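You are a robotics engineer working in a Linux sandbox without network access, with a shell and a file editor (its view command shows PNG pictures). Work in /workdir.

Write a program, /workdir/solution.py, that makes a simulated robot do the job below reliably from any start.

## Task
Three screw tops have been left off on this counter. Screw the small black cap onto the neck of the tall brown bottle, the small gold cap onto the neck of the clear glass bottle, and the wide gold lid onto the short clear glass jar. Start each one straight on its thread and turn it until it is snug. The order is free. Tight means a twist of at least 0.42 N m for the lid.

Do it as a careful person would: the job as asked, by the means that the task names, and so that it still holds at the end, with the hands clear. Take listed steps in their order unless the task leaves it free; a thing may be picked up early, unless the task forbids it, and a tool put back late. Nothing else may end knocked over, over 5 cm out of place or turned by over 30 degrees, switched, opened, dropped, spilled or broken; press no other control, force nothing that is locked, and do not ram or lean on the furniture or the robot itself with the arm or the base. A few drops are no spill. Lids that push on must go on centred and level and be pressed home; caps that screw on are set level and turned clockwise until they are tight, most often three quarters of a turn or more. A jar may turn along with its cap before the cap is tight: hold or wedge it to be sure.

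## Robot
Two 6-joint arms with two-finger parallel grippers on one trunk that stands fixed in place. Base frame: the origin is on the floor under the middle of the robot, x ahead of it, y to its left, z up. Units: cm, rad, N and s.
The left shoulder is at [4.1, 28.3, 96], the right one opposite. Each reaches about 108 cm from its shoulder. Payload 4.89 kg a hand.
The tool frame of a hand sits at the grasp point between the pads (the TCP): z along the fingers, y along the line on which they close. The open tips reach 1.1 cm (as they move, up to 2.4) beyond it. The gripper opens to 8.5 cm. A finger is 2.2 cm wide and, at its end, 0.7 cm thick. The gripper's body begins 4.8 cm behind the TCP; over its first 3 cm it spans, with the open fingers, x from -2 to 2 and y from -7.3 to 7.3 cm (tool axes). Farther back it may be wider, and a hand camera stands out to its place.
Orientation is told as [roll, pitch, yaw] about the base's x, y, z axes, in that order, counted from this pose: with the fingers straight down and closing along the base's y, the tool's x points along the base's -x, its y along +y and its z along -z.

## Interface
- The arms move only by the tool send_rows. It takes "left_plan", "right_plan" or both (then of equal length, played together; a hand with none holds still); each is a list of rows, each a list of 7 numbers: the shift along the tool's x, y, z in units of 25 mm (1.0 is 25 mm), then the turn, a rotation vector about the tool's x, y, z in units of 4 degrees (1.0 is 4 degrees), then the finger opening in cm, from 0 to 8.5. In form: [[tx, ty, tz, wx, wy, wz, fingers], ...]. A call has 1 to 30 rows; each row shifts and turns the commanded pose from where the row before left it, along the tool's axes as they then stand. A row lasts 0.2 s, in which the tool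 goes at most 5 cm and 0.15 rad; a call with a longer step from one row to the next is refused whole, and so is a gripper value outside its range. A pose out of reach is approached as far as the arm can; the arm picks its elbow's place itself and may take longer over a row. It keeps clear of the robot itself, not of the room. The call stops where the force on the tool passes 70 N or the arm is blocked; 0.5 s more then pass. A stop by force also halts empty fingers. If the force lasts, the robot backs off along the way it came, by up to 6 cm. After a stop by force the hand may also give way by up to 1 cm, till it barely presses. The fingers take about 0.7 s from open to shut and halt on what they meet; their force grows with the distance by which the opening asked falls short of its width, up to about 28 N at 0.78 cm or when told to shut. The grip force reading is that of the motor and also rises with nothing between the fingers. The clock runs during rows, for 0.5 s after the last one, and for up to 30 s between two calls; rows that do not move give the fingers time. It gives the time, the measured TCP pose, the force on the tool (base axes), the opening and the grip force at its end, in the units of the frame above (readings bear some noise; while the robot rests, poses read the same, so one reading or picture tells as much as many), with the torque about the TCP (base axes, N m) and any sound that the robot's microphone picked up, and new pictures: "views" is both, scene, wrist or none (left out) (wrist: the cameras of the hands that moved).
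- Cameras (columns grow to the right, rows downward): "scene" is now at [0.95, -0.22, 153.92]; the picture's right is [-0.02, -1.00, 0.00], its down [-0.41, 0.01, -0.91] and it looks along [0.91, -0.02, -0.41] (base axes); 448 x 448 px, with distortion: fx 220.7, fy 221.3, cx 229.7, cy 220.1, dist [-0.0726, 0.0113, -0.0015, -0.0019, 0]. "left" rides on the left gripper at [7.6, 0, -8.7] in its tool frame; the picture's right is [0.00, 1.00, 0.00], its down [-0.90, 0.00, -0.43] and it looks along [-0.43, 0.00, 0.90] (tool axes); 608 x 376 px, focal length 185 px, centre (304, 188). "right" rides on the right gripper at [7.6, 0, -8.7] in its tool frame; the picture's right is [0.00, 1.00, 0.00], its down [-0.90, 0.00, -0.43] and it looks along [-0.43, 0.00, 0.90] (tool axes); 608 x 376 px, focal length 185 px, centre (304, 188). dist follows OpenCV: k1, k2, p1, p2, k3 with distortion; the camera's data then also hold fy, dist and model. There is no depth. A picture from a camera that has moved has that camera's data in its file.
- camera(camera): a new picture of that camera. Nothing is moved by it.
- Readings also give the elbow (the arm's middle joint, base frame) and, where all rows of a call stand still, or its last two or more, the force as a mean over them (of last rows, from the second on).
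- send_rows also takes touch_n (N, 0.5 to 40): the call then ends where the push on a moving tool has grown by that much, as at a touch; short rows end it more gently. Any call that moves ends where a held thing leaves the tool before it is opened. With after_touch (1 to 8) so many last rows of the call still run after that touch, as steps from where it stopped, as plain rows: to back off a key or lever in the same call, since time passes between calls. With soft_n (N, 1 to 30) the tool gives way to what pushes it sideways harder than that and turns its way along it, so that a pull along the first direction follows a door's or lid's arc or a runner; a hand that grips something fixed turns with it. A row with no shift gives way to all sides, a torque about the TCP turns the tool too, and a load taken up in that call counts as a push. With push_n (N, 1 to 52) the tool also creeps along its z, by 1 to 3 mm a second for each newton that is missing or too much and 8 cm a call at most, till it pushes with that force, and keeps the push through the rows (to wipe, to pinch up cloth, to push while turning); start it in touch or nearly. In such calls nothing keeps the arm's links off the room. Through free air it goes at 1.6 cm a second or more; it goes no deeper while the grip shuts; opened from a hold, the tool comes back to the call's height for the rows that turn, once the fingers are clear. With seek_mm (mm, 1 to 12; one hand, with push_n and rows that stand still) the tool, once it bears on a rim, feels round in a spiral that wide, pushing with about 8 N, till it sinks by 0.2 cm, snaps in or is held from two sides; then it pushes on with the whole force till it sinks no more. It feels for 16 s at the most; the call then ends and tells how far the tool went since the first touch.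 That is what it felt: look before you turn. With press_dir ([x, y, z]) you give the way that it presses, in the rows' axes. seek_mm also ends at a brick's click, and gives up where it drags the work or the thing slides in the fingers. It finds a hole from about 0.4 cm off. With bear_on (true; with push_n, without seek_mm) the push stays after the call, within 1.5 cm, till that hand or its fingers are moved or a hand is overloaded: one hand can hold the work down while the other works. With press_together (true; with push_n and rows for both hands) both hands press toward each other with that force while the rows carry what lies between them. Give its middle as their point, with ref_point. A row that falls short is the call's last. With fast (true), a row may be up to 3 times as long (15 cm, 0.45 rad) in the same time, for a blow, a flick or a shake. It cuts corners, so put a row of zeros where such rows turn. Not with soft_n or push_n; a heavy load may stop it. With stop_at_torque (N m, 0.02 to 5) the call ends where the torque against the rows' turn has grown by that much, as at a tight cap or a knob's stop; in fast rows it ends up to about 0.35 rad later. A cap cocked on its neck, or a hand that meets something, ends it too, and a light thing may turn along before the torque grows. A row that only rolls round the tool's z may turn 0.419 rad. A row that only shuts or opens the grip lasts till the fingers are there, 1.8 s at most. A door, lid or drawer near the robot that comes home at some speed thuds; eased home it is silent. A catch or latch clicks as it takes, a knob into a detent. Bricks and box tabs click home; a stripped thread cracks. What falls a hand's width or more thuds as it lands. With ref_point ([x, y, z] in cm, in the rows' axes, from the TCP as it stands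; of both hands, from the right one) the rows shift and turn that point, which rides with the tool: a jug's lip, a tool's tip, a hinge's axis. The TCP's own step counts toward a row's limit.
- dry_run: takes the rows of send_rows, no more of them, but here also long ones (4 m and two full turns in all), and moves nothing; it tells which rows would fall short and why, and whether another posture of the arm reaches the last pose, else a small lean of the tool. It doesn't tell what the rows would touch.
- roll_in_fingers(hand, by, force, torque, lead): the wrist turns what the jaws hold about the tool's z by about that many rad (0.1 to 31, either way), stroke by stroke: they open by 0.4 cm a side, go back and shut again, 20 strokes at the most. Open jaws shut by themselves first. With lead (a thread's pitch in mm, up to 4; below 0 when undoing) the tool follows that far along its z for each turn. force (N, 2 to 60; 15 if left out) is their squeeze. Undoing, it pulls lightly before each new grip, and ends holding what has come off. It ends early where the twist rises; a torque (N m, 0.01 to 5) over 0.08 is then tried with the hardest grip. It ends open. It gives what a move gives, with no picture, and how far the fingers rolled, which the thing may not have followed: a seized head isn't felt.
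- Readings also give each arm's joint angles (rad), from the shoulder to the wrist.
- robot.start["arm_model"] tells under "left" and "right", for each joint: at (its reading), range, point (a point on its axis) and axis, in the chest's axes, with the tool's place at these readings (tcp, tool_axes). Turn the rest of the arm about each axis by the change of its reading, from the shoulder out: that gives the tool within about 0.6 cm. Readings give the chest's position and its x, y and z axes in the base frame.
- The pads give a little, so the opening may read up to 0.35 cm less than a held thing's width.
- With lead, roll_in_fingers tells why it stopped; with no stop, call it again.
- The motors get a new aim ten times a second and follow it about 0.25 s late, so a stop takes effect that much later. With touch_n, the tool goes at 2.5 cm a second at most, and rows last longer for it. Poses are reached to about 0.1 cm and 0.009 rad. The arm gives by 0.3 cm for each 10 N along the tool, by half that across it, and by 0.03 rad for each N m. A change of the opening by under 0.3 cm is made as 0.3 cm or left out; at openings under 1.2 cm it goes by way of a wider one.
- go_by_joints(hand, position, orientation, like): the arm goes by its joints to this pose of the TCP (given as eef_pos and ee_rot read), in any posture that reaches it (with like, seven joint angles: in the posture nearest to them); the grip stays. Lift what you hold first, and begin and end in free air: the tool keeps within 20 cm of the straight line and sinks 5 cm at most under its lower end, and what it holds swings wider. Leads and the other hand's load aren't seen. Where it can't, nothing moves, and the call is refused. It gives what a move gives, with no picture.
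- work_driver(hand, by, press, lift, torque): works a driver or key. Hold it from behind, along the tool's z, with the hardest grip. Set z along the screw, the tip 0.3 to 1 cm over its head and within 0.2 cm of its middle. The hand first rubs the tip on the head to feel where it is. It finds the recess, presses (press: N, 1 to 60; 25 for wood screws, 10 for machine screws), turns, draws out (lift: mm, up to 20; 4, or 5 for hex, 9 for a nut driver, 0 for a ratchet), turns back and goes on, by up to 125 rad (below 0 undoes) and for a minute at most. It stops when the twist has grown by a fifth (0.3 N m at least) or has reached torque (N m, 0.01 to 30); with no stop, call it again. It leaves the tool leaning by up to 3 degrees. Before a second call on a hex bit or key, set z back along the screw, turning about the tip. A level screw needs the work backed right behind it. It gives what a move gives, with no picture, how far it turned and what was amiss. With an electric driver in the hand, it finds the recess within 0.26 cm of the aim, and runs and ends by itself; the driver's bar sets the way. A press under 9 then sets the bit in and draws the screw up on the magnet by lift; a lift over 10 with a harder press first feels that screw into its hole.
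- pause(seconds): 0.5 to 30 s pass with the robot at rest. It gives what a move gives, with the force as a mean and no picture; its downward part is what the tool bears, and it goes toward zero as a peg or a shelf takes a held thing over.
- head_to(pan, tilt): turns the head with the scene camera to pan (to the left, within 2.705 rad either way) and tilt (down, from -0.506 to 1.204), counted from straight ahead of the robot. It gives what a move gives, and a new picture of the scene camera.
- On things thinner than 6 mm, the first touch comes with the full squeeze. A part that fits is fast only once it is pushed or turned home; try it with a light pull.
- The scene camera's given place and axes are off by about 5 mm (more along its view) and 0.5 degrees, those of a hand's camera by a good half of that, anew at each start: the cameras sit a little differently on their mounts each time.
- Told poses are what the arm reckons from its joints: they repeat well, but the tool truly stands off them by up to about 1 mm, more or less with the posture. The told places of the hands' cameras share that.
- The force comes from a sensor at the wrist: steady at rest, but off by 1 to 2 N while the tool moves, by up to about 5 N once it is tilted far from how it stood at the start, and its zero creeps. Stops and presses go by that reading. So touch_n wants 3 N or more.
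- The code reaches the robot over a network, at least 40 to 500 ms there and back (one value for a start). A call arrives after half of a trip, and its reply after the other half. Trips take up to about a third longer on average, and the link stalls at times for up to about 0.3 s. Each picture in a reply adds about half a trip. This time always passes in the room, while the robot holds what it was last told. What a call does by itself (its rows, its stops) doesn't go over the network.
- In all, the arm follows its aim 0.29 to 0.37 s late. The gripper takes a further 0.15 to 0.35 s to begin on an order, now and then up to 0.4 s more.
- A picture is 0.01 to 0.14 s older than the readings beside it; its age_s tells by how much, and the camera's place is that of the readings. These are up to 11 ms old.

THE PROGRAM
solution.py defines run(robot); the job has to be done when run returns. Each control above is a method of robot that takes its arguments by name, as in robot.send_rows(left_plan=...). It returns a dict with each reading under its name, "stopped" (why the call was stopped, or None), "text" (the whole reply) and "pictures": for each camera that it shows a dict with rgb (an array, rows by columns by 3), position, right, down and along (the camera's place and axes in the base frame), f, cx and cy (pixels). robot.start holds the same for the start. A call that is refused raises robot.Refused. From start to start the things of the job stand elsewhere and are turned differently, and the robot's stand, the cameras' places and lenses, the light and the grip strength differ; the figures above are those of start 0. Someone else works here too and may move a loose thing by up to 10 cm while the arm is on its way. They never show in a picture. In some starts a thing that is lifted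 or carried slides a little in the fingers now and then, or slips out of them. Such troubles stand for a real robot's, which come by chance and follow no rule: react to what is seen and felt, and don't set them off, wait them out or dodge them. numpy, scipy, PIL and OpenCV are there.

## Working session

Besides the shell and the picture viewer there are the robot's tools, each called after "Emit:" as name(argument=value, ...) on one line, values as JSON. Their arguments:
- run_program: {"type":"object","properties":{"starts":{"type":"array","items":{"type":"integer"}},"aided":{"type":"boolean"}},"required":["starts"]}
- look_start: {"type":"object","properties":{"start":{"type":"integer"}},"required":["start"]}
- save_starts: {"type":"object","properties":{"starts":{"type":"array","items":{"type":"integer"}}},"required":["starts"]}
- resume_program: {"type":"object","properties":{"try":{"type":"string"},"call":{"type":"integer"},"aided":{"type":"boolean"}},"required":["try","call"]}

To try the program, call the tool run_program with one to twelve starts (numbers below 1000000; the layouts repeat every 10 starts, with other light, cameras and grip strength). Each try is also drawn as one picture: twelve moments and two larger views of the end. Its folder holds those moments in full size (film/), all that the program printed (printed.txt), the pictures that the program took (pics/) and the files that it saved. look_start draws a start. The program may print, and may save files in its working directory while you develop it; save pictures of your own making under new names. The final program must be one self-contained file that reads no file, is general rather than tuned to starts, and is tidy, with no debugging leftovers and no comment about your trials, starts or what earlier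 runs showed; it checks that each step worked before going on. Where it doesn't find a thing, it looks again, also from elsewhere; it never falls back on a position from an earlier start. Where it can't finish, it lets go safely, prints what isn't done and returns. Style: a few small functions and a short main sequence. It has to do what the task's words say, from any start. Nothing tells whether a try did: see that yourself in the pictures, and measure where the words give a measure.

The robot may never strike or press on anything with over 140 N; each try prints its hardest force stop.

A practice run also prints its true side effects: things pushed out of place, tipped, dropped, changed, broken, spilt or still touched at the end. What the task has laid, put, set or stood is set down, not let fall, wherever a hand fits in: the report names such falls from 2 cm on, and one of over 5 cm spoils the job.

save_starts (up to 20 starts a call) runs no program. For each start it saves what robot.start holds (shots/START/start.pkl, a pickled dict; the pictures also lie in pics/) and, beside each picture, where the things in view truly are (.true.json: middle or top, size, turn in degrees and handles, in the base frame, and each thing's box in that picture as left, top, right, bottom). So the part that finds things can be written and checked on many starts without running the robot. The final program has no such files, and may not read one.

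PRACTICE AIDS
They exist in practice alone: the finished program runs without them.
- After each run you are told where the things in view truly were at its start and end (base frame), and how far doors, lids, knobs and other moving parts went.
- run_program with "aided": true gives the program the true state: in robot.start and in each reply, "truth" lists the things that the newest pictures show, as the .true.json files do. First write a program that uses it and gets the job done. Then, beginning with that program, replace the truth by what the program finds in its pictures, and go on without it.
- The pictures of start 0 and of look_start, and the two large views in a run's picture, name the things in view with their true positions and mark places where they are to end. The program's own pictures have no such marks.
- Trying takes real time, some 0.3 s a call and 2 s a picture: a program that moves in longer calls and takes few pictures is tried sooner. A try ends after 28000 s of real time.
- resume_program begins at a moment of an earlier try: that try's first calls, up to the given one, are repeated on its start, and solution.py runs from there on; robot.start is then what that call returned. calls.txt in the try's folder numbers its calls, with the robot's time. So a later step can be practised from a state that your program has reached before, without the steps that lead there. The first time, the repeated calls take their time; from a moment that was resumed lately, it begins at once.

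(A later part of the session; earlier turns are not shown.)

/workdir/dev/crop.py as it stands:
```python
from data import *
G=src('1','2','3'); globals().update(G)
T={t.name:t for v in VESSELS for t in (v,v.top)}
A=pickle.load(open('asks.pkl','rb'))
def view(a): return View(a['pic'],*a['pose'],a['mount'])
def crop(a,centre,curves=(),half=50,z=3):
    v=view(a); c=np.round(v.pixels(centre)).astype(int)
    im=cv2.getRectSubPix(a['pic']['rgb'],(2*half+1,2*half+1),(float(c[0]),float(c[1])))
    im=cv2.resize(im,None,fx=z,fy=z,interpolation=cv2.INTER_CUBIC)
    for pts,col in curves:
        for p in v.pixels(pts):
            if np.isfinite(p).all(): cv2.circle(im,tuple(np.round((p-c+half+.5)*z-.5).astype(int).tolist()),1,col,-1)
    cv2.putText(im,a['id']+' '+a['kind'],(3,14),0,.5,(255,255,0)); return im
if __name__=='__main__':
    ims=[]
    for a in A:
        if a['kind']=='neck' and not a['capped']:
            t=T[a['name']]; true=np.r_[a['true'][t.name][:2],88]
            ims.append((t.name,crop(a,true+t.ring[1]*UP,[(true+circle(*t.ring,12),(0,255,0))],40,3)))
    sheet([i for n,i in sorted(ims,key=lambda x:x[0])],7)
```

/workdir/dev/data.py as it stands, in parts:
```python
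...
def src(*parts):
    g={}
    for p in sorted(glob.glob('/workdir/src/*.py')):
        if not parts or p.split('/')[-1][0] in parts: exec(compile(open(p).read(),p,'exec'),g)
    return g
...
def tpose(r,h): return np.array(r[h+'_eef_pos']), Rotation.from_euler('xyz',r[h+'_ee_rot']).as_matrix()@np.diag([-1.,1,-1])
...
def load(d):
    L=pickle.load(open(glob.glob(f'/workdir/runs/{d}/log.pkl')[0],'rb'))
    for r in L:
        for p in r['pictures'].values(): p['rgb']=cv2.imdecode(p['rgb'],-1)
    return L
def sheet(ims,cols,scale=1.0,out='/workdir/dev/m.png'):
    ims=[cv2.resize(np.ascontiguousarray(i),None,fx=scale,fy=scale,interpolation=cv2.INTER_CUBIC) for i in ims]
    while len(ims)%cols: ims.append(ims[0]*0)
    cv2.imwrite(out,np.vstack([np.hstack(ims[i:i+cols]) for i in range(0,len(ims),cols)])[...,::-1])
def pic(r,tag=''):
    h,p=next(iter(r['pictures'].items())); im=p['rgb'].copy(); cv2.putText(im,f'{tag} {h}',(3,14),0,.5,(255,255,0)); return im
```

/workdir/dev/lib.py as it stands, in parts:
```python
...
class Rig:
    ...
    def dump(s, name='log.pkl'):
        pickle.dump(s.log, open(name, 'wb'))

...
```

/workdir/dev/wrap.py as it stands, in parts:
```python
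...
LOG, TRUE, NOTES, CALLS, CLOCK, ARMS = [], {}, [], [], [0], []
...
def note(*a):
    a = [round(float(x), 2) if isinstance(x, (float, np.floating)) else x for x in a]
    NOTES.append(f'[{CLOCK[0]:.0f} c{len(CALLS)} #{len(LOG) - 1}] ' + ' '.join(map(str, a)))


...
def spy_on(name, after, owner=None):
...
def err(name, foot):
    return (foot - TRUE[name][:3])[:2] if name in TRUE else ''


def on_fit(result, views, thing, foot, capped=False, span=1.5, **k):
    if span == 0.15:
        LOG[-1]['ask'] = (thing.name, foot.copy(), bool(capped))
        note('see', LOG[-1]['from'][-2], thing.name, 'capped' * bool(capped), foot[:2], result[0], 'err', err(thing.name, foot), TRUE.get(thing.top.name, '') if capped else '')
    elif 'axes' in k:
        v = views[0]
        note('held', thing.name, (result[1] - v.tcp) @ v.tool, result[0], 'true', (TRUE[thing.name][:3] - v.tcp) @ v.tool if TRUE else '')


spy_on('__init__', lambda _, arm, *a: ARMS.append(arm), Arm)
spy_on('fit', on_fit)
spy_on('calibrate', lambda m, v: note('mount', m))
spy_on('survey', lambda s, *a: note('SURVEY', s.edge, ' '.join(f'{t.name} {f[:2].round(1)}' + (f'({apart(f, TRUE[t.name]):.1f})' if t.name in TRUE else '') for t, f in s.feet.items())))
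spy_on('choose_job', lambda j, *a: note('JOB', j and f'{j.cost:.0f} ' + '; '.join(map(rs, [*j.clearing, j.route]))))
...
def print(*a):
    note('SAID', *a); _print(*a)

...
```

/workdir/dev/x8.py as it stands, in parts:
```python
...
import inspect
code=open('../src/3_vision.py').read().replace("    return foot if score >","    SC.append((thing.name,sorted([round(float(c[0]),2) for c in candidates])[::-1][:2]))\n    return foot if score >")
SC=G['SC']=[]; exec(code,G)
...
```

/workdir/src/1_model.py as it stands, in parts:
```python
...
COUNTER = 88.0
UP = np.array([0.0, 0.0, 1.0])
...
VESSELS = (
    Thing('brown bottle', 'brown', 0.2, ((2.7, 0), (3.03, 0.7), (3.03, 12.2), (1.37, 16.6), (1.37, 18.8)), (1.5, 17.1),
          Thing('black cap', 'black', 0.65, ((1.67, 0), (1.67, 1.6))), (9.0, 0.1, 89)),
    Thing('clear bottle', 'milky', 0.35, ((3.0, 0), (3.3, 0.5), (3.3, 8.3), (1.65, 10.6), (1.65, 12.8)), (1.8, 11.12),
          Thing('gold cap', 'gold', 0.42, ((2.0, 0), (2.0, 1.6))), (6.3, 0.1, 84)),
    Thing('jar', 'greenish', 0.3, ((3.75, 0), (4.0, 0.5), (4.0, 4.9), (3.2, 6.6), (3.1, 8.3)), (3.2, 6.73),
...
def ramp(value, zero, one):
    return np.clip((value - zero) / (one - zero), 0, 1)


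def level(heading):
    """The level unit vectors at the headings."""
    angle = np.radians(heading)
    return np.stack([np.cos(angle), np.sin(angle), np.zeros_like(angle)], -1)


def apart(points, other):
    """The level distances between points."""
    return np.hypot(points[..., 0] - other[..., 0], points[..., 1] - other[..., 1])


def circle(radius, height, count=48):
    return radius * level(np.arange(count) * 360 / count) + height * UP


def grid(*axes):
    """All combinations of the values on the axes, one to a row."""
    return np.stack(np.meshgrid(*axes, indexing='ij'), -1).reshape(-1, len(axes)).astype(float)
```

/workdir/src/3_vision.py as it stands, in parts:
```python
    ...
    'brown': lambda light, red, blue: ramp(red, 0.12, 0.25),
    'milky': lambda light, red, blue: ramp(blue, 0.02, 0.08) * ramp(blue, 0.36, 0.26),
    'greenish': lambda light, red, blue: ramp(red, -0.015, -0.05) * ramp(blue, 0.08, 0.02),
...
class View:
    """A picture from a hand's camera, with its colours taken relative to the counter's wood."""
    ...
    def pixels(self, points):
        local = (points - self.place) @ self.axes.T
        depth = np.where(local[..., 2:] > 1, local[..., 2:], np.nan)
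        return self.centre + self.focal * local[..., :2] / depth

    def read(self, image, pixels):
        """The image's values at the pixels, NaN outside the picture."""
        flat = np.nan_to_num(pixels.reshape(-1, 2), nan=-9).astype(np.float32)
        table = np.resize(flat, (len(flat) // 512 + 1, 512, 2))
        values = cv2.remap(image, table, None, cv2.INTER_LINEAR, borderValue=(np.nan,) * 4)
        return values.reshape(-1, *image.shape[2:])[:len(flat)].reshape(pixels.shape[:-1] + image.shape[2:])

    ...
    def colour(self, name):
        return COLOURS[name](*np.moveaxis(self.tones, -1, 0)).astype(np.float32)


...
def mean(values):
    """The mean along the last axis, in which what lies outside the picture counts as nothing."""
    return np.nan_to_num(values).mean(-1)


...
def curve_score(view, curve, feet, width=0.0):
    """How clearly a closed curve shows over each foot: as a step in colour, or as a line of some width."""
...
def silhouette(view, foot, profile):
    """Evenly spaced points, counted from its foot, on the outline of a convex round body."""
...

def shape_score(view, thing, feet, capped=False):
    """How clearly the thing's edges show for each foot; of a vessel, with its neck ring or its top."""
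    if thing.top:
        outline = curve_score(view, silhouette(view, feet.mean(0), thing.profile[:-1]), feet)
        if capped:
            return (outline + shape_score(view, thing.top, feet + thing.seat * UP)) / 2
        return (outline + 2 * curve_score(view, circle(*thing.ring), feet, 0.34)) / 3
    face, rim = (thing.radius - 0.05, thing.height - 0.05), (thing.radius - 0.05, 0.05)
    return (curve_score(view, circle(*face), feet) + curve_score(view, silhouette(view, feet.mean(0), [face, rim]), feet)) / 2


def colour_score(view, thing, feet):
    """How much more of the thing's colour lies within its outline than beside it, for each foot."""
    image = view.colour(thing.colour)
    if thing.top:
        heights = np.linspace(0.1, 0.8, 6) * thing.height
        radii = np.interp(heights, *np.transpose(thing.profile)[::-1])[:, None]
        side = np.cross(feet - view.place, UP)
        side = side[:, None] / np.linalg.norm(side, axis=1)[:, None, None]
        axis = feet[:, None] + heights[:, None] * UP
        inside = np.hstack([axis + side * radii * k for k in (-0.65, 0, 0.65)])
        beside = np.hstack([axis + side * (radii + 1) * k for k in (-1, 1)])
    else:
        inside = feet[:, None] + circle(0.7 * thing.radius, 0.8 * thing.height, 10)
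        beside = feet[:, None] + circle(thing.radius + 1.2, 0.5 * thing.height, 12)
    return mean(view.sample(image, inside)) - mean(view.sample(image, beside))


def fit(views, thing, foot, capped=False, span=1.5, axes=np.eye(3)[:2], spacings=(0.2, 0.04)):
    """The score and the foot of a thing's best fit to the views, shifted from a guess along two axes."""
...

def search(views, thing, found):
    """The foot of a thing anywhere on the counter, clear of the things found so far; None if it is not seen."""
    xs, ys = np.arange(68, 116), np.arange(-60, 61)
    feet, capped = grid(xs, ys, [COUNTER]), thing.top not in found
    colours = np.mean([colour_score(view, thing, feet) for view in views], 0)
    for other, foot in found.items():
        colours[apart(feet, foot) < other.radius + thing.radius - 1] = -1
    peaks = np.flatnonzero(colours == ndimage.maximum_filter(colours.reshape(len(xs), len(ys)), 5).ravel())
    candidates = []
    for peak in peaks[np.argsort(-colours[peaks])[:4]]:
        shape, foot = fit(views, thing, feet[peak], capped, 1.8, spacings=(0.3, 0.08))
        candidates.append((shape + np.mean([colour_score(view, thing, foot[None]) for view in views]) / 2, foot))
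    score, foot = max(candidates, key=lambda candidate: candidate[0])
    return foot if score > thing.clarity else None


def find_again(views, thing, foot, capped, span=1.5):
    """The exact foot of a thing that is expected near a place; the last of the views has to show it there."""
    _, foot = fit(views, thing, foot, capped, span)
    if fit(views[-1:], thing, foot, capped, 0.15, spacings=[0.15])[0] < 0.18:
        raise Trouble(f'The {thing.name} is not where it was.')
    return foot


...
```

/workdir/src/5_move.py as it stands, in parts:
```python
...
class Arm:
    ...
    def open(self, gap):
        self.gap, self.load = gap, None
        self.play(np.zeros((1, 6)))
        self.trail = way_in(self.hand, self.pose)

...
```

```bash
cd /workdir && grep -B4 -A2 "clear bottle is not where" runs/013_start4[25]/notes.txt | cut -c1-220; grep -A3 -B3 "over seat -0.65" runs/013_start48/notes.txt; sed -n 44,54p runs/013_start48/trace.txt | cut -c1-200
cat > dev/asks.py <<'EOF'
from data import *
G=src('1','2','3')
RUNS=('011_start30',)+tuple(f'012_start3{i}' for i in range(1,10))+tuple(f'013_start4{i}' for i in range(10))
def mounts(L):
    M={}
    for h in ('left','right'):
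        rs=[r for r in L[:6] if h in r['pictures']]
        M[h]=G['calibrate']([G['View'](r['pictures'][h],*tpose(r,h),np.zeros(6)) for r in rs])
    return M
def asks(runs):
    for run in runs:
        L=load(run); M=mounts(L); last=None
        for k,r in enumerate(L):
            h=list(r['pictures'])[0]; p=r['ctx'][h][1]; ld=r['ctx'][h][0]
            d=dict(id=f"{run.split('start')[1]}:{k}",pic=r['pictures'][h],mount=M[h],true=r['true'],hand=h,pose=tpose(r,h),gap=r[h+'_finger_gap'],seen=r['seen'])
            if r['from'][-2] in('survey','look_over'): continue
            elif 'ask' in r:
                name,foot,capped=r['ask']; side=p[4]>55
                kind=('side%d'%(0 if p[2]>114 else 2 if p[2]<100.5 else 1)) if side else 'neck' if r['from'][-2] in('do_job','hold','screw_on') else 'top%d'%(p[2]<97)
                yield dict(d,name=name,capped=capped,kind=kind,foot=foot)
            elif ld and ('cap' in ld or 'lid' in ld): yield dict(d,name=ld,capped=False,kind='held%d'%(r['from'][-2]=='set_on'))
if __name__=='__main__':
    pickle.dump(list(asks(RUNS)),open('asks.pkl','wb'))
EOF
cd dev && time python asks.py && ls -la asks.pkl
```

```text
runs/013_start42/notes.txt-[26 c18 #5] JOB 3 left clear bottle a=-35/-35 [ 81. -13.]->[ 81. -12.]
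runs/013_start42/notes.txt-[37 c21 #6] see take clear bottle  [ 80.81 -13.11] 0.46 err [ 0.21 -0.01] 
runs/013_start42/notes.txt-[43 c23 #7] see take clear bottle  [ 80.77 -13.15] 0.46 err [ 0.17 -0.05] 
runs/013_start42/notes.txt-[49 c25 #8] see take clear bottle  [ 80.77 -13.15] -0.07 err [-7.43  3.85] 
runs/013_start42/notes.txt:[49 c25 #8] SAID The clear bottle is not where it was.
runs/013_start42/notes.txt-[82 c46 #14] SURVEY 73.5 gold lid [81.   2.8](0.2) gold cap [ 81.9 -23.1](0.2) black cap [82.  17.8](0.2) brown bottle [96.6  1.8](0.3) clear bottle [ 88.1 -17.2](0.2) jar [85.6 27.6](0.2)
runs/013_start42/notes.txt-[82 c46 #14] JOB 8 left clear bottle a=-35/-35 [ 88. -17.]->[ 81. -11.]
--
runs/013_start45/notes.txt-[670 c281 #50] moved left gold cap a=-30/-30 [79. -1.]->[77. 20.]
runs/013_start45/notes.txt-[677 c284 #51] see take clear bottle  [ 78.49 -42.15] 0.33 err [-0.11  0.05] 
runs/013_start45/notes.txt-[683 c286 #52] see take clear bottle  [ 78.49 -42.19] 0.47 err [-0.11  0.01] 
runs/013_start45/notes.txt-[689 c288 #53] see take clear bottle  [ 78.49 -42.19] -0.01 err [-8.11 -3.09] 
runs/013_start45/notes.txt:[689 c288 #53] SAID The clear bottle is not where it was.
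runs/013_start45/notes.txt-[726 c309 #59] SURVEY 72.5 gold cap [77.7 19.4](0.0) brown bottle [99.1  2.9](0.0) clear bottle [ 86.6 -39.2](0.1) jar [86.2 18.7](0.1)
runs/013_start45/notes.txt-[726 c309 #59] JOB 16 right clear bottle a=10/30 [ 87. -39.]->[79.  6.]
[82 c38 #10] see take gold cap  [ 82.21 -28.01] 0.48 err [ 0.21 -0.01] 
[88 c40 #11] see take gold cap  [ 82.01 -28.09] 0.59 err [ 0.01 -0.09] 
[101 c46 #12] held gold cap [-0.12 -0.    2.76] 0.64 true [-0.05 -0.04  2.65]
[109 c50 #12] press {} [ 81.24 -14.76 101.91] over seat -0.65 [-0.1 -0.1  5.3] 
[113 c53 #13] see screw_on clear bottle capped [ 81.05 -14.69] 0.44 err [-0.15  0.01] [ 81.2 -14.7  99.8   0.   -9. ]
[158 c75 #13] bound at 253.33
[167 c81 #13] twist 0.58 at 11.83
44 98.7 r do_job/screw_on/move n=14 [ 81.34 -14.82 106.31] F[-0.1 -0.2  0.2] T[0.02 0.   0.02] g3.93 
45 99.8 r screw_on/set_on/move n=1 [ 81.18 -14.85 104.79] F[0.1 0.  0.3] T[0.01 0.   0.02] g3.93 
46 100.9 r screw_on/set_on/look n=1 [ 81.22 -14.88 104.75] F[-0.2 -0.2 -0.1] T[ 0.01 -0.03  0.02] g3.93 
47 102.2 r screw_on/set_on/move n=1 [ 81.28 -14.76 104.12] F[-0.2 -0.4  0.3] T[ 0.05 -0.03  0.02] g3.87 
48 105.8 r screw_on/set_on/touches n=13 [ 81.23 -14.75 101.91] F[ 0.1 -0.1  0.7] T[ 0.02 -0.02  0.01] g3.87 stopped in row 13 (right hand): the force on the tool changed by as much as was asked; the c
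49 107.2 r screw_on/set_on/touches n=2 [ 81.24 -14.76 101.91] F[-0.7  0.5  0.6] T[ 0.02  0.02 -0.02] g3.87 stopped in row 2 (right hand): the force on the tool changed by as much as was asked; the com
50 109.0 r screw_on/set_on/press n=5 [ 81.24 -14.76 101.91] F[-0.1 -0.1  5.3] T[ 0.01  0.15 -0.03] g3.87 
51 111.2 r screw_on/set_on/open n=1 [ 81.23 -14.76 101.91] F[ 0.  -0.2  0.1] T[0.02 0.   0.01] g6.01 
52 112.3 r do_job/screw_on/move n=1 [ 81.18 -14.77 106.01] F[ 0.3 -0.2  0.2] T[0.02 0.04 0.  ] g6.01 
53 113.4 r do_job/screw_on/look n=1 [ 81.17 -14.77 105.99] F[0.2 0.1 0. ] T[-0.02  0.02 -0.01] g6.01 
54 115.3 r do_job/screw_on/move n=4 [ 81.16 -14.8  105.39] F[-0.2  0.   0.2] T[ 0.   -0.03  0.02] g6.01 
-rw-r--r-- 1 agent agent 489820642 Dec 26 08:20 asks.pkl
real	0m10.003s
user	0m8.350s
sys	0m1.715s
```

```bash
cd /workdir/dev && cat > x9.py <<'EOF'
from crop import *
from collections import defaultdict
rng=np.random.default_rng(0); R=defaultdict(list); F=defaultdict(list); views=[]
def parts(v,t,f,capped):
    feet=f+grid([-.15,0,.15],[-.15,0,.15],[0])
    s=shape_score(v,t,feet,capped)
    o=curve_score(v,silhouette(v,f,t.profile[:-1]),feet).max() if t.top else 0
    return s.max(),o,colour_score(v,t,f[None])[0]
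for a in A:
    if a['kind'] in('survey','held0','held1'): views=[]; continue
    v=view(a); t=T[a['name']]; true=np.r_[a['true'][t.name][:2],88]
    if apart(true,a['foot'])>3: views=[]; continue
    views=(views if a['kind'] in('side1','side2','top1') else [])+[v]
    s,f=fit(views,t,true+[.3,-.2,0],a['capped'])
    d=true-v.place; d[2]=0; d/=np.linalg.norm(d); key=t.name,a['kind'],a['capped']
    R[key].append(((f-true)@d,np.cross(d,f-true)[2],*parts(v,t,f,a['capped'])))
    for _ in range(12):
        off=level(rng.uniform(0,360))*rng.uniform(2.5,10)
        g=true+off
        if len(views)==1: _,g=fit([v],t,g,a['capped'])
        if apart(g,true)>1: F[key].append(((g-true)@d,np.cross(d,g-true)[2],*parts(v,t,g,a['capped'])))
pickle.dump((dict(R),dict(F)),open('x9.pkl','wb'))
for k,x in sorted(R.items()):
    x=np.array(x); y=np.array(F[k]); print(k,len(x),'depth',np.percentile(x[:,0],[0,100]),'lat',np.percentile(x[:,1],[0,100]))
    for i,n in ((2,'shape'),(3,'outl'),(4,'col')): print('      ',n,np.percentile(x[:,i],[0,10,50]),'F',np.percentile(y[:,i],[50,90,99,100]))
EOF
time python x9.py
```

```text
('black cap', 'top0', False) 26 depth [-0.17  0.12] lat [-0.13  0.24]
       shape [0.62 0.63 0.67] F [0.11 0.2  0.36 0.45]
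       outl [0. 0. 0.] F [0. 0. 0. 0.]
       col [0.4  0.49 0.93] F [0.   0.   0.31 0.48]
('black cap', 'top1', False) 26 depth [-0.19  0.11] lat [-0.09  0.16]
       shape [0.57 0.58 0.63] F [0.02 0.1  0.2  0.24]
       outl [0. 0. 0.] F [0. 0. 0. 0.]
       col [-0.    0.    0.54] F [0.   0.04 0.25 0.65]
('brown bottle', 'neck', False) 18 depth [-0.12  0.2 ] lat [-0.22  0.14]
       shape [0.37 0.4  0.42] F [0.08 0.19 0.25 0.28]
       outl [0.44 0.45 0.49] F [0.1  0.24 0.4  0.48]
       col [0.4  0.5  0.61] F [0.   0.2  0.58 0.7 ]
('brown bottle', 'neck', True) 28 depth [-0.12  0.28] lat [-0.2   0.17]
       shape [0.39 0.4  0.42] F [0.13 0.22 0.29 0.39]
       outl [0.31 0.35 0.37] F [0.1  0.24 0.33 0.36]
       col [0.43 0.53 0.62] F [0.   0.19 0.36 0.46]
('brown bottle', 'side0', False) 29 depth [-0.23  0.27] lat [-0.31  0.44]
       shape [0.1  0.17 0.33] F [0.07 0.15 0.21 0.26]
       outl [0.21 0.22 0.26] F [0.08 0.25 0.33 0.41]
       col [0.55 0.58 0.66] F [0.   0.55 0.83 0.88]
('brown bottle', 'side0', True) 5 depth [-0.27 -0.12] lat [-0.12  0.11]
       shape [0.41 0.42 0.43] F [0.12 0.18 0.21 0.21]
       outl [0.21 0.22 0.24] F [0.07 0.23 0.32 0.33]
       col [0.55 0.57 0.61] F [-0.07  0.32  0.6   0.6 ]
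('brown bottle', 'side1', False) 25 depth [-0.23  0.24] lat [-0.23  0.48]
       shape [0.19 0.23 0.39] F [-0.01  0.05  0.09  0.16]
       outl [0.27 0.35 0.4 ] F [0.05 0.14 0.26 0.28]
       col [0.54 0.54 0.74] F [-0.02  0.4   0.85  0.96]
('brown bottle', 'side1', True) 5 depth [-0.31 -0.12] lat [-0.07  0.11]
       shape [0.44 0.44 0.46] F [0.06 0.11 0.14 0.15]
       outl [0.33 0.34 0.38] F [0.06 0.14 0.2  0.2 ]
       col [0.53 0.6  0.72] F [0.   0.27 0.62 0.65]
('brown bottle', 'side2', False) 25 depth [-0.23  0.22] lat [-0.23  0.48]
       shape [0.15 0.16 0.22] F [0.01 0.1  0.36 0.58]
       outl [0.43 0.45 0.52] F [0.04 0.14 0.24 0.37]
       col [0.47 0.49 0.8 ] F [0.   0.4  0.8  0.86]
('brown bottle', 'side2', True) 5 depth [-0.23 -0.03] lat [-0.02  0.08]
       shape [0.35 0.38 0.44] F [0.03 0.18 0.36 0.36]
       outl [0.46 0.48 0.51] F [0.05 0.17 0.28 0.29]
       col [0.49 0.6  0.79] F [0.   0.36 0.78 0.81]
('clear bottle', 'neck', False) 20 depth [-0.1  0.2] lat [-0.22  0.18]
       shape [0.44 0.49 0.52] F [0.07 0.14 0.19 0.19]
       outl [0.33 0.38 0.4 ] F [0.07 0.18 0.25 0.3 ]
       col [0.26 0.36 0.45] F [0.   0.31 0.6  0.64]
('clear bottle', 'neck', True) 30 depth [-0.16  0.36] lat [-0.21  0.13]
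       shape [0.36 0.4  0.44] F [0.1  0.2  0.28 0.29]
       outl [0.19 0.2  0.25] F [0.08 0.3  0.42 0.51]
       col [0.03 0.2  0.26] F [-0.05  0.31  0.58  0.76]
('clear bottle', 'side0', False) 24 depth [-0.22  0.26] lat [-0.14  0.12]
       shape [0.31 0.32 0.42] F [0.04 0.08 0.11 0.13]
       outl [0.13 0.15 0.26] F [0.06 0.14 0.25 0.26]
       col [0.46 0.61 0.73] F [-0.04  0.42  0.71  0.89]
('clear bottle', 'side0', True) 16 depth [-0.39  0.1 ] lat [-0.14  0.15]
       shape [0.31 0.35 0.43] F [0.09 0.15 0.22 0.26]
       outl [0.14 0.18 0.28] F [0.08 0.21 0.31 0.33]
       col [0.2  0.39 0.56] F [0.   0.31 0.72 0.75]
('clear bottle', 'side1', False) 24 depth [-0.18  0.3 ] lat [-0.14  0.09]
       shape [0.32 0.36 0.44] F [-0.02  0.02  0.06  0.09]
       outl [0.23 0.24 0.28] F [0.02 0.1  0.15 0.25]
       col [0.7  0.76 0.87] F [-0.06  0.4   0.58  0.61]
('clear bottle', 'side1', True) 16 depth [-0.42  0.04] lat [-0.13  0.16]
       shape [0.42 0.44 0.49] F [0.03 0.09 0.12 0.16]
       outl [0.29 0.32 0.4 ] F [0.02 0.11 0.18 0.26]
       col [0.5  0.55 0.76] F [0.06 0.33 0.65 0.74]
('clear bottle', 'side2', False) 20 depth [-0.22  0.35] lat [-0.14  0.08]
       shape [0.34 0.36 0.4 ] F [-0.01  0.04  0.11  0.28]
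       outl [0.2  0.23 0.26] F [0.01 0.06 0.1  0.12]
       col [0.62 0.69 0.78] F [0.   0.33 0.59 0.66]
('clear bottle', 'side2', True) 16 depth [-0.38  0.05] lat [-0.09  0.12]
       shape [0.21 0.27 0.35] F [0.02 0.07 0.11 0.14]
       outl [0.2  0.21 0.25] F [0.01 0.07 0.16 0.22]
       col [0.56 0.63 0.72] F [0.   0.34 0.67 0.88]
('gold cap', 'top0', False) 24 depth [-0.47  0.22] lat [-0.3   0.16]
       shape [0.43 0.44 0.47] F [0.12 0.25 0.38 0.39]
       outl [0. 0. 0.] F [0. 0. 0. 0.]
       col [0.45 0.47 0.6 ] F [-0.02  0.15  0.43  0.48]
('gold cap', 'top1', False) 24 depth [-0.32  0.19] lat [-0.15  0.19]
       shape [0.51 0.54 0.55] F [0.01 0.08 0.15 0.17]
       outl [0. 0. 0.] F [0. 0. 0. 0.]
       col [0.02 0.17 0.51] F [0.   0.02 0.18 0.26]
('gold lid', 'top0', False) 42 depth [-0.27  0.24] lat [-0.17  0.23]
       shape [0.57 0.62 0.66] F [0.1  0.2  0.39 0.48]
       outl [0. 0. 0.] F [0. 0. 0. 0.]
       col [0.7  0.94 1.  ] F [-0.12  0.35  0.89  0.99]
('gold lid', 'top1', False) 42 depth [-0.3   0.23] lat [-0.21  0.24]
       shape [0.53 0.6  0.64] F [0.   0.06 0.13 0.16]
       outl [0. 0. 0.] F [0. 0. 0. 0.]
       col [0.5  0.69 1.  ] F [-0.01  0.16  0.28  0.42]
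('jar', 'neck', False) 25 depth [-0.11  0.17] lat [-0.16  0.19]
       shape [0.54 0.56 0.61] F [0.05 0.12 0.19 0.2 ]
       outl [0.34 0.38 0.42] F [0.06 0.2  0.46 0.53]
       col [0.01 0.02 0.05] F [0.   0.22 0.36 0.45]
('jar', 'neck', True) 26 depth [-0.16  0.32] lat [-0.13  0.18]
       shape [0.32 0.34 0.38] F [0.09 0.18 0.32 0.34]
       outl [0.13 0.15 0.19] F [0.09 0.24 0.58 0.6 ]
       col [-0.02  0.04  0.1 ] F [0.   0.21 0.32 0.44]
('jar', 'side0', False) 25 depth [-0.24  0.2 ] lat [-0.35  0.21]
       shape [0.44 0.48 0.53] F [0.04 0.07 0.11 0.18]
       outl [0.31 0.34 0.38] F [0.06 0.19 0.31 0.32]
       col [0.23 0.3  0.45] F [0.   0.57 0.74 0.77]
('jar', 'side0', True) 3 depth [-0.15 -0.04] lat [-0.    0.12]
       shape [0.48 0.48 0.49] F [0.1  0.16 0.27 0.27]
       outl [0.25 0.26 0.26] F [0.12 0.31 0.46 0.47]
       col [-0.33 -0.24  0.11] F [-0.    0.22  0.4   0.41]
('jar', 'side1', False) 25 depth [-0.27  0.19] lat [-0.3   0.21]
       shape [0.47 0.53 0.57] F [-0.01  0.03  0.08  0.09]
       outl [0.29 0.33 0.37] F [0.01 0.1  0.21 0.32]
       col [0.36 0.42 0.52] F [0.   0.35 0.59 0.73]
('jar', 'side1', True) 3 depth [-0.18 -0.  ] lat [-0.03  0.1 ]
       shape [0.41 0.41 0.42] F [0.02 0.06 0.1  0.11]
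       outl [0.19 0.19 0.2 ] F [0.01 0.1  0.12 0.13]
       col [-0.03  0.02  0.18] F [0.   0.17 0.34 0.41]
('jar', 'side2', False) 25 depth [-0.27  0.19] lat [-0.27  0.23]
       shape [0.48 0.52 0.56] F [-0.01  0.03  0.06  0.07]
       outl [0.27 0.31 0.35] F [0.01 0.07 0.14 0.2 ]
       col [0.73 0.75 0.8 ] F [-0.03  0.33  0.54  0.85]
('jar', 'side2', True) 3 depth [-0.22  0.03] lat [-0.03  0.08]
       shape [0.35 0.35 0.37] F [0.03 0.07 0.13 0.15]
       outl [0.17 0.17 0.17] F [0.02 0.07 0.11 0.12]
       col [0.27 0.33 0.55] F [0.07 0.25 0.47 0.51]
real	1m17.154s
user	1m16.414s
sys	0m0.823s
```

```bash
cd /workdir/dev && cat > x10.py <<'EOF'
import pickle, numpy as np
np.set_printoptions(precision=2, suppress=True, linewidth=200)
R,F=pickle.load(open('x9.pkl','rb'))
fs={'shape':lambda x:x[:,2],'max':lambda x:np.maximum(x[:,2],x[:,3]),'max+c/4':lambda x:np.maximum(x[:,2],x[:,3])+np.maximum(x[:,4],0)/4,
'(s+o)/2':lambda x:np.where(x[:,3]!=0,(x[:,2]+x[:,3])/2,x[:,2]),'(s+o)/2+c/6':lambda x:np.where(x[:,3]!=0,(x[:,2]+x[:,3])/2,x[:,2])+np.maximum(x[:,4],0)/6,
's+c/4':lambda x:x[:,2]+np.maximum(x[:,4],0)/4,'max+c/8':lambda x:np.maximum(x[:,2],x[:,3])+np.maximum(x[:,4],0)/8}
for n,f in fs.items():
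    lo={k:f(np.array(x)).min() for k,x in R.items()}
    m=min(lo.values()); thr=0.72*m
    print(n,'min true',round(m,2),'thr',round(thr,2),sorted((round(float(v),2),k[0][:5],k[1],k[2]) for k,v in lo.items())[:4])
    for kind in('side0','side1','side2','neck','top0','top1'):
        y=np.vstack([np.array(v) for k,v in F.items() if k[1]==kind]); print('    ',kind,'FA %.2f'%(f(y)>thr).mean(),end='')
    print()
EOF
python x10.py
```

```text
shape min true 0.1 thr 0.07 [(0.1, 'brown', 'side0', False), (0.15, 'brown', 'side2', False), (0.19, 'brown', 'side1', False), (0.21, 'clear', 'side2', True)]
     side0 FA 0.36     side1 FA 0.06     side2 FA 0.07     neck FA 0.61     top0 FA 0.76     top1 FA 0.11
max min true 0.21 thr 0.15 [(0.21, 'clear', 'side2', True), (0.23, 'brown', 'side0', False), (0.27, 'brown', 'side1', False), (0.31, 'clear', 'side0', False)]
     side0 FA 0.18     side1 FA 0.04     side2 FA 0.05     neck FA 0.27     top0 FA 0.28     top1 FA 0.01
max+c/4 min true 0.36 thr 0.26 [(0.36, 'jar', 'neck', True), (0.38, 'clear', 'side2', True), (0.41, 'brown', 'side0', False), (0.41, 'jar', 'side1', True)]
     side0 FA 0.13     side1 FA 0.03     side2 FA 0.04     neck FA 0.12     top0 FA 0.08     top1 FA 0.00
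(s+o)/2 min true 0.2 thr 0.14 [(0.2, 'brown', 'side0', False), (0.21, 'clear', 'side2', True), (0.23, 'clear', 'side0', True), (0.23, 'jar', 'neck', True)]
     side0 FA 0.12     side1 FA 0.01     side2 FA 0.03     neck FA 0.22     top0 FA 0.32     top1 FA 0.02
(s+o)/2+c/6 min true 0.25 thr 0.18 [(0.25, 'jar', 'neck', True), (0.3, 'jar', 'side1', True), (0.31, 'clear', 'side0', True), (0.31, 'jar', 'side2', True)]
     side0 FA 0.14     side1 FA 0.02     side2 FA 0.03     neck FA 0.16     top0 FA 0.20     top1 FA 0.01
s+c/4 min true 0.28 thr 0.2 [(0.28, 'brown', 'side0', False), (0.28, 'brown', 'side2', False), (0.36, 'jar', 'neck', True), (0.38, 'clear', 'side2', True)]
     side0 FA 0.13     side1 FA 0.02     side2 FA 0.04     neck FA 0.15     top0 FA 0.17     top1 FA 0.01
max+c/8 min true 0.3 thr 0.21 [(0.3, 'clear', 'side2', True), (0.33, 'brown', 'side0', False), (0.34, 'jar', 'neck', True), (0.36, 'brown', 'side1', False)]
     side0 FA 0.14     side1 FA 0.03     side2 FA 0.04     neck FA 0.17     top0 FA 0.12     top1 FA 0.00
```

```bash
cd /workdir && python - <<'EOF'
import re
p='src/3_vision.py'; s=open(p).read()
s=s.replace('''def shape_score(view, thing, feet, capped=False):
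    """How clearly the thing's edges show for each foot; of a vessel, with its neck ring or its top."""
    if thing.top:
        outline = curve_score(view, silhouette(view, feet.mean(0), thing.profile[:-1]), feet)
        if capped:
''','''def body_score(view, vessel, feet):
    return curve_score(view, silhouette(view, feet.mean(0), vessel.profile[:-1]), feet)


def shape_score(view, thing, feet, capped=False):
    """How clearly the thing's edges show for each foot; of a vessel, with its neck ring or its top."""
    if thing.top:
        outline = body_score(view, thing, feet)
        if capped:
''')
s=s.replace('''def find_again(views, thing, foot, capped, span=1.5):
    """The exact foot of a thing that is expected near a place; the last of the views has to show it there."""
    _, foot = fit(views, thing, foot, capped, span)
    if fit(views[-1:], thing, foot, capped, 0.15, spacings=[0.15])[0] < 0.18:
''','''def presence(view, thing, foot, capped):
    """How plainly a view shows the thing at a foot, by its edges and its colour."""
    feet = foot + grid([-0.15, 0, 0.15], [-0.15, 0, 0.15], [0])
    edges = max(shape_score(view, thing, feet, capped).max(), body_score(view, thing, feet).max() if thing.top else 0)
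    return edges + max(colour_score(view, thing, foot[None])[0], 0) / 4


def find_again(views, thing, foot, capped, span=1.5):
    """The exact foot of a thing that is expected near a place; the last of the views has to show it there."""
    _, foot = fit(views, thing, foot, capped, span)
    if presence(views[-1], thing, foot, capped) < 0.25:
''')
open(p,'w').write(s)
p='dev/wrap.py'; s=open(p).read()
s=s.replace('''def on_fit(result, views, thing, foot, capped=False, span=1.5, **k):
    if span == 0.15:
        LOG[-1]['ask'] = (thing.name, foot.copy(), bool(capped))
        note('see', LOG[-1]['from'][-2], thing.name, 'capped' * bool(capped), foot[:2], result[0], 'err', err(thing.name, foot), TRUE.get(thing.top.name, '') if capped else '')
    elif 'axes' in k:
''','''def on_presence(result, view, thing, foot, capped):
    LOG[-1]['ask'] = (thing.name, foot.copy(), bool(capped))
    note('see', LOG[-1]['from'][-2], thing.name, 'capped' * bool(capped), foot[:2], result, 'err', err(thing.name, foot), TRUE.get(thing.top.name, '') if capped else '')


def on_fit(result, views, thing, foot, capped=False, span=1.5, **k):
    if 'axes' in k:
''')
s=s.replace("spy_on('fit', on_fit)\n","spy_on('fit', on_fit)\nspy_on('presence', on_presence)\n")
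open(p,'w').write(s)
EOF
```

```text
(no output)
```

```bash
cd /workdir/dev && cat > x11.py <<'EOF'
# survey margins over logged surveys
from data import *
from collections import defaultdict
G=src('1','2','3'); globals().update(G)
def scored(views,thing,found):
    xs, ys = np.arange(68, 116), np.arange(-60, 61)
    feet, capped = grid(xs, ys, [COUNTER]), thing.top not in found
    colours = np.mean([colour_score(view, thing, feet) for view in views], 0)
    for other, foot in found.items():
        colours[apart(feet, foot) < other.radius + thing.radius - 1] = -1
    peaks = np.flatnonzero(colours == ndimage.maximum_filter(colours.reshape(len(xs), len(ys)), 5).ravel())
    c = []
    for peak in peaks[np.argsort(-colours[peaks])[:4]]:
        shape, foot = fit(views, thing, feet[peak], capped, 1.8, spacings=(0.3, 0.08))
        c.append((shape + np.mean([colour_score(view, thing, foot[None]) for view in views]) / 2, foot))
    return c
S=defaultdict(list)
for run in sys.argv[1:]:
    L=load(run); ks=[k for k,r in enumerate(L) if r['from'][-2]=='look_over']
    for i in range(0,len(ks),6):
        rs=[L[k] for k in ks[i:i+6]]; true=rs[-1]['true']
        views=[]
        for r in rs:
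            h=list(r['pictures'])[0]; views.append(View(r['pictures'][h],*tpose(r,h),L[-1]['ctx'][h][2]))
        things=[v.top for v in VESSELS[::-1] if true[v.top.name][2]<90]+[*VESSELS]; found={}
        for t in things:
            c=scored(views,t,found); f=np.r_[true[t.name][:2],88]
            good=max([s for s,p in c if apart(p,f)<1.5],default=-1); bad=max([s for s,p in c if apart(p,f)>=2.5],default=0)
            S[t.name,bool(t.top) and t.top not in found].append((good,bad,good-bad,min(apart(p,f) for s,p in c))); found[t]=f
            if good<t.clarity+.08 or good-bad<.12: print(run,ks[i],t.name,round(good,2),round(bad,2))
for k,x in S.items():
    x=np.array(x); print(k,len(x),'true',np.percentile(x[:,0],[0,10,50]),'false',np.percentile(x[:,1],[50,90,100]),'margin',x[:,2].min().round(2),'err',x[:,3].max().round(2))
EOF
time python x11.py $(cd ../runs; ls -d 013_*)
```

```text
013_start46 14 clear bottle 0.44 0.37
013_start46 53 jar 0.33 0.11
013_start46 92 clear bottle 0.44 0.37
('gold lid', False) 29 true [0.99 1.1  1.16] false [0.21 0.31 0.35] margin 0.79 err 0.33
('gold cap', False) 16 true [0.6  0.68 0.78] false [0.16 0.21 0.23] margin 0.46 err 0.35
('black cap', False) 41 true [0.86 0.87 1.07] false [0.35 0.39 0.43] margin 0.5 err 0.3
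('brown bottle', False) 41 true [0.31 0.31 0.47] false [0.08 0.1  0.13] margin 0.22 err 0.78
('clear bottle', False) 16 true [0.46 0.52 0.65] false [0.16 0.2  0.29] margin 0.17 err 0.26
('jar', False) 29 true [0.57 0.59 0.64] false [0.07 0.12 0.15] margin 0.49 err 0.18
('clear bottle', True) 44 true [0.44 0.59 0.68] false [0.33 0.36 0.37] margin 0.07 err 0.44
('jar', True) 31 true [0.33 0.5  0.55] false [0.14 0.16 0.17] margin 0.22 err 0.86
('brown bottle', True) 19 true [0.61 0.61 0.69] false [0.14 0.18 0.19] margin 0.47 err 0.24
real	1m14.735s
user	1m14.193s
sys	0m1.035s
```

```bash
cd /workdir/dev && cat > x12.py <<'EOF'
from data import *
exec(open('x11.py').read().split('S=defaultdict')[0])
run,k0,name=sys.argv[1],int(sys.argv[2]),sys.argv[3]
L=load(run); rs=L[k0:k0+6]; true=rs[-1]['true']; T={t.name:t for v in VESSELS for t in (v,v.top)}
views=[View(r['pictures'][h],*tpose(r,h),L[-1]['ctx'][h][2]) for r in rs for h in r['pictures']]
things=[v.top for v in VESSELS[::-1] if true[v.top.name][2]<90]+[*VESSELS]; found={}
for t in things:
    if t.name==name: break
    found[t]=np.r_[true[t.name][:2],88]
c=scored(views,t,found); print(true[name])
ims=[pic(r) for r in rs]
for i,(s,f) in enumerate(c):
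    print(round(s,2),f,[round(float(shape_score(v,t,f[None],t.top not in found)[0]),2) for v in views],[round(float(colour_score(v,t,f[None])[0]),2) for v in views])
    for v,im in zip(views,ims):
        for p in v.pixels(f+silhouette(v,f,t.profile)):
            if np.isfinite(p).all(): cv2.circle(im,tuple(np.round(p).astype(int).tolist()),0,[(255,0,0),(0,255,0),(0,0,255),(255,0,255)][i],-1)
sheet(ims,3,1.0)
EOF
python x12.py 013_start46 14 "clear bottle"
```

```text
[ 82.4 -22.2  88.    0.   96. ]
0.44 [ 81.97 -22.27  88.  ] [0.01, 0.15, 0.13, 0.35, 0.36, 0.38] [0.02, 0.69, 0.41, 0.74, 0.37, 0.25]
0.36 [102.93 -35.17  88.  ] [0.22, 0.27, 0.18, 0.2, 0.16, 0.21] [0.61, 0.51, 0.65, 0.15, -0.02, -0.06]
0.37 [103.13 -35.85  88.  ] [0.2, 0.21, 0.18, 0.25, 0.1, 0.24] [0.63, 0.34, 0.58, 0.22, 0.15, 0.16]
0.12 [108.73  38.67  88.  ] [0.15, -0.01, 0.07, 0.07, 0.08, 0.05] [0.03, 0.06, 0.05, 0.06, 0.2, 0.17]
```

View /workdir/dev/m.png

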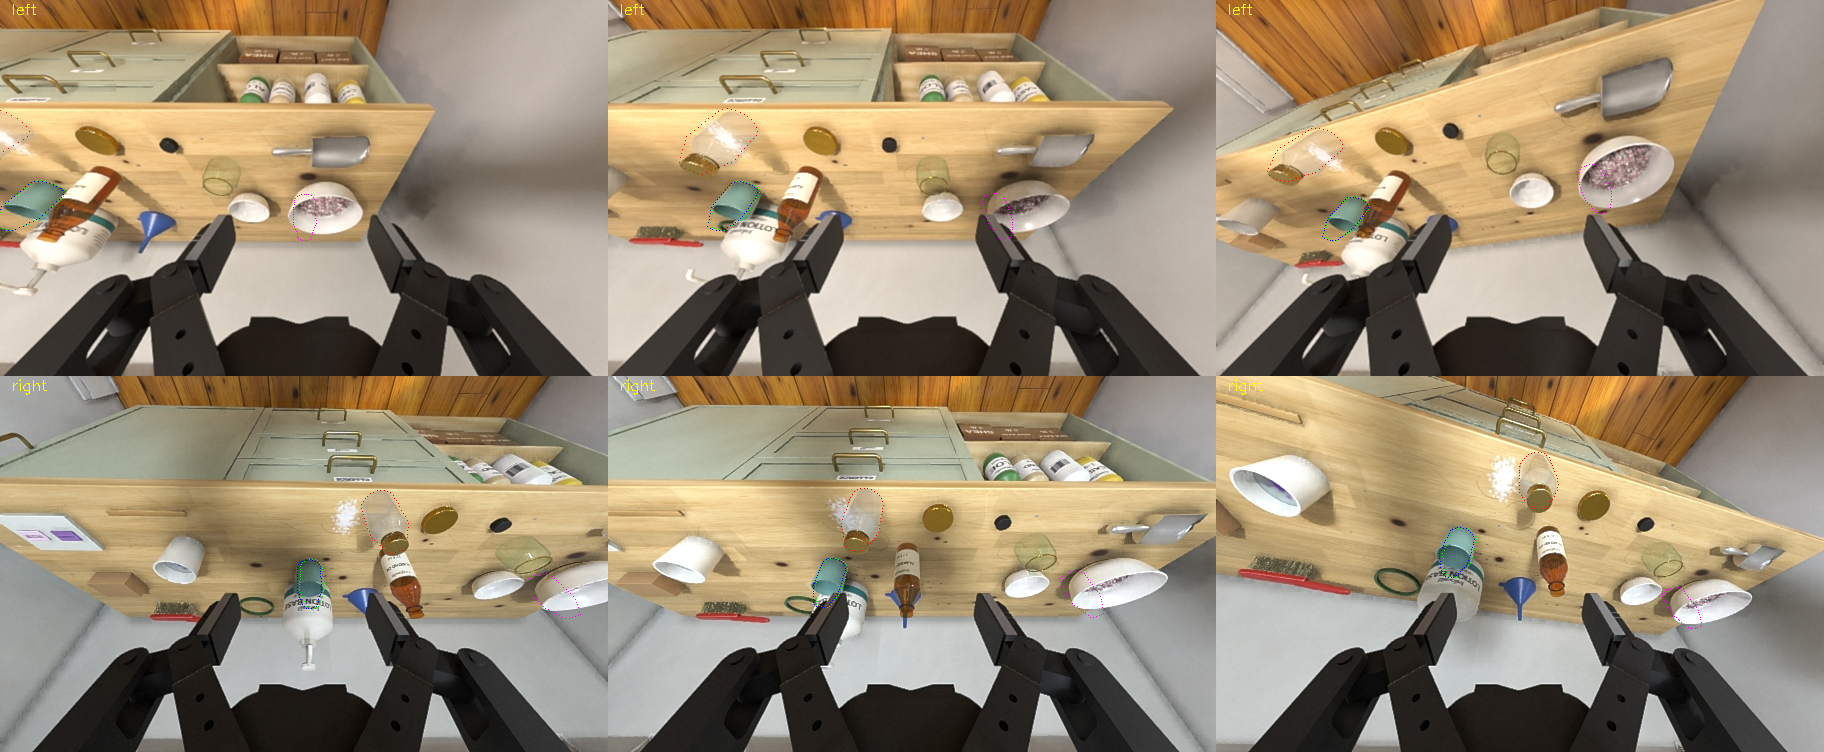

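```bash
cd /workdir && python - <<'EOF'
p='src/3_vision.py'; s=open(p).read()
s=s.replace("""ramp(blue, 0.02, 0.08) * ramp(blue, 0.36, 0.26),""","""ramp(blue, 0.02, 0.08) * ramp(blue, 0.36, 0.26) * ramp(red, -0.3, -0.2),""")
s=s.replace('''def colour_score(view, thing, feet):
    """How much more of the thing's colour lies within its outline than beside it, for each foot."""
    image = view.colour(thing.colour)
''','''def colour_score(view, thing, feet, capped=False):
    """How much more of the thing's colour lies within its outline than beside it, for each foot."""
    if capped:
        return (colour_score(view, thing, feet) + colour_score(view, thing.top, feet + thing.seat * UP)) / 2
    image = view.colour(thing.colour)
''')
old=s[s.index('def search('):s.index('def presence(')]
new='''def candidates(views, thing, capped, found):
    """The scores and feet of the likeliest places of a thing on the counter, clear of the things found so far."""
    def colours(feet):
        return np.mean([colour_score(view, thing, feet, capped) for view in views], 0)

    xs, ys = np.arange(68, 116), np.arange(-60, 61)
    feet = grid(xs, ys, [COUNTER])
    scores = colours(feet)
    for other, foot in found.items():
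        scores[apart(feet, foot) < other.radius + thing.radius - 1] = -1
    peaks = np.flatnonzero(scores == ndimage.maximum_filter(scores.reshape(len(xs), len(ys)), 5).ravel())
    for peak in peaks[np.argsort(-scores[peaks])[:4]]:
        shape, foot = fit(views, thing, feet[peak], capped, 1.8, spacings=(0.3, 0.08))
        yield shape + colours(foot[None])[0] / 2, foot


def search(views, thing, found):
    """The foot of a thing, or None if it is not seen; a vessel may have its top on if that lies nowhere else."""
    states = [False, True] if thing.top and thing.top not in found else [False]
    score, foot = max((place for capped in states for place in candidates(views, thing, capped, found)),
                      key=lambda place: place[0])
    return foot if score > thing.clarity else None


'''
s=s.replace(old,new)
s=s.replace("max(colour_score(view, thing, foot[None])[0], 0) / 4","max(colour_score(view, thing, foot[None], capped)[0], 0) / 4")
open(p,'w').write(s)
p='dev/x11.py'; s=open(p).read()
old=s[s.index('def scored('):s.index('S=defaultdict')]
s=s.replace(old,'''def scored(views,thing,found):
    states = [False, True] if thing.top and thing.top not in found else [False]
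    return [p for c in states for p in candidates(views,thing,c,found)]
''')
s=s.replace("min(apart(p,f) for s,p in c)","apart(max(c,key=lambda q:q[0])[1],f)")
open(p,'w').write(s)
p='dev/x9.py'; s=open(p).read()
s=s.replace("colour_score(v,t,f[None])[0]","colour_score(v,t,f[None],capped)[0]")
open(p,'w').write(s)
EOF
cd dev; (python x11.py $(cd ../runs; ls -d 013_*) > x11.out &) ; python x9.py > x9.out; python x10.py | grep -A1 "max+c/4"; sleep 45; cat x11.out
```

```text
max+c/4 min true 0.3 thr 0.22 [(0.3, 'clear', 'side2', True), (0.41, 'brown', 'neck', True), (0.41, 'brown', 'side0', False), (0.41, 'jar', 'neck', True)]
     side0 FA 0.18     side1 FA 0.05     side2 FA 0.07     neck FA 0.19     top0 FA 0.14     top1 FA 0.00
('gold lid', False) 29 true [0.99 1.1  1.16] false [0.21 0.31 0.35] margin 0.79 err 0.33
('gold cap', False) 16 true [0.6  0.68 0.78] false [0.16 0.21 0.23] margin 0.46 err 0.35
('black cap', False) 41 true [0.86 0.87 1.07] false [0.35 0.39 0.43] margin 0.5 err 0.3
('brown bottle', False) 41 true [0.31 0.31 0.47] false [0.08 0.1  0.13] margin 0.22 err 0.78
('clear bottle', False) 16 true [0.46 0.52 0.66] false [0.14 0.16 0.19] margin 0.33 err 0.26
('jar', False) 29 true [0.57 0.59 0.64] false [0.07 0.12 0.15] margin 0.49 err 0.18
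('clear bottle', True) 44 true [0.48 0.56 0.67] false [0.14 0.16 0.19] margin 0.34 err 0.46
('jar', True) 31 true [0.58 0.6  0.65] false [0.13 0.17 0.2 ] margin 0.4 err 0.25
('brown bottle', True) 19 true [0.58 0.59 0.63] false [0.12 0.15 0.17] margin 0.42 err 0.24
```

```bash
cd /workdir && python - <<'EOF'
p='src/3_vision.py'; s=open(p).read()
s=s.replace("max(colour_score(view, thing, foot[None], capped)[0], 0) / 4","max(colour_score(view, thing, foot[None])[0], 0) / 4")
open(p,'w').write(s)
p='src/1_model.py'; s=open(p).read()
s=s.replace("'milky', 0.35,","'milky', 0.3,")
open(p,'w').write(s)
EOF
python - <<'EOF'
# drift of the open-loop aim: errors at the end of moves that should end at rest
import re,glob,numpy as np
for f in sorted(glob.glob('/workdir/runs/013_*/trace.txt')):
    out=[]
    for l in open(f):
        m=re.search(r'withdraw/move n=\d+ \[(.*?)\]',l)
        if m:
            p=np.array(m.group(1).split(),float)
            if p[0]<62 and p[2]>118: out.append(np.linalg.norm([p[0]-60,abs(p[1])-40,p[2]-120]))
    print(f[-18:-10],np.round(sorted(out)[-6:],2))
EOF
```

```text
_start40 [0.24 0.24 0.25 0.3  0.36 0.45]
_start41 [0.23 0.24 0.42 0.56 0.57 0.67]
_start42 [0.36 0.39 0.39 0.48 0.51 0.57]
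_start43 [0.34 0.35 0.42 0.45 0.45 0.52]
_start44 [0.29 0.29 0.3  0.5  0.59 0.71]
_start45 [0.26 0.28 0.33 0.33 0.4  0.57]
_start46 [0.28 0.3  0.34 0.37 0.98 0.99]
_start47 [0.2  0.24 0.27 0.38 0.57 0.74]
_start48 [0.23 0.35 0.38 0.39 0.48 0.55]
_start49 [0.14 0.17 0.27 0.6  0.6  0.62]
```

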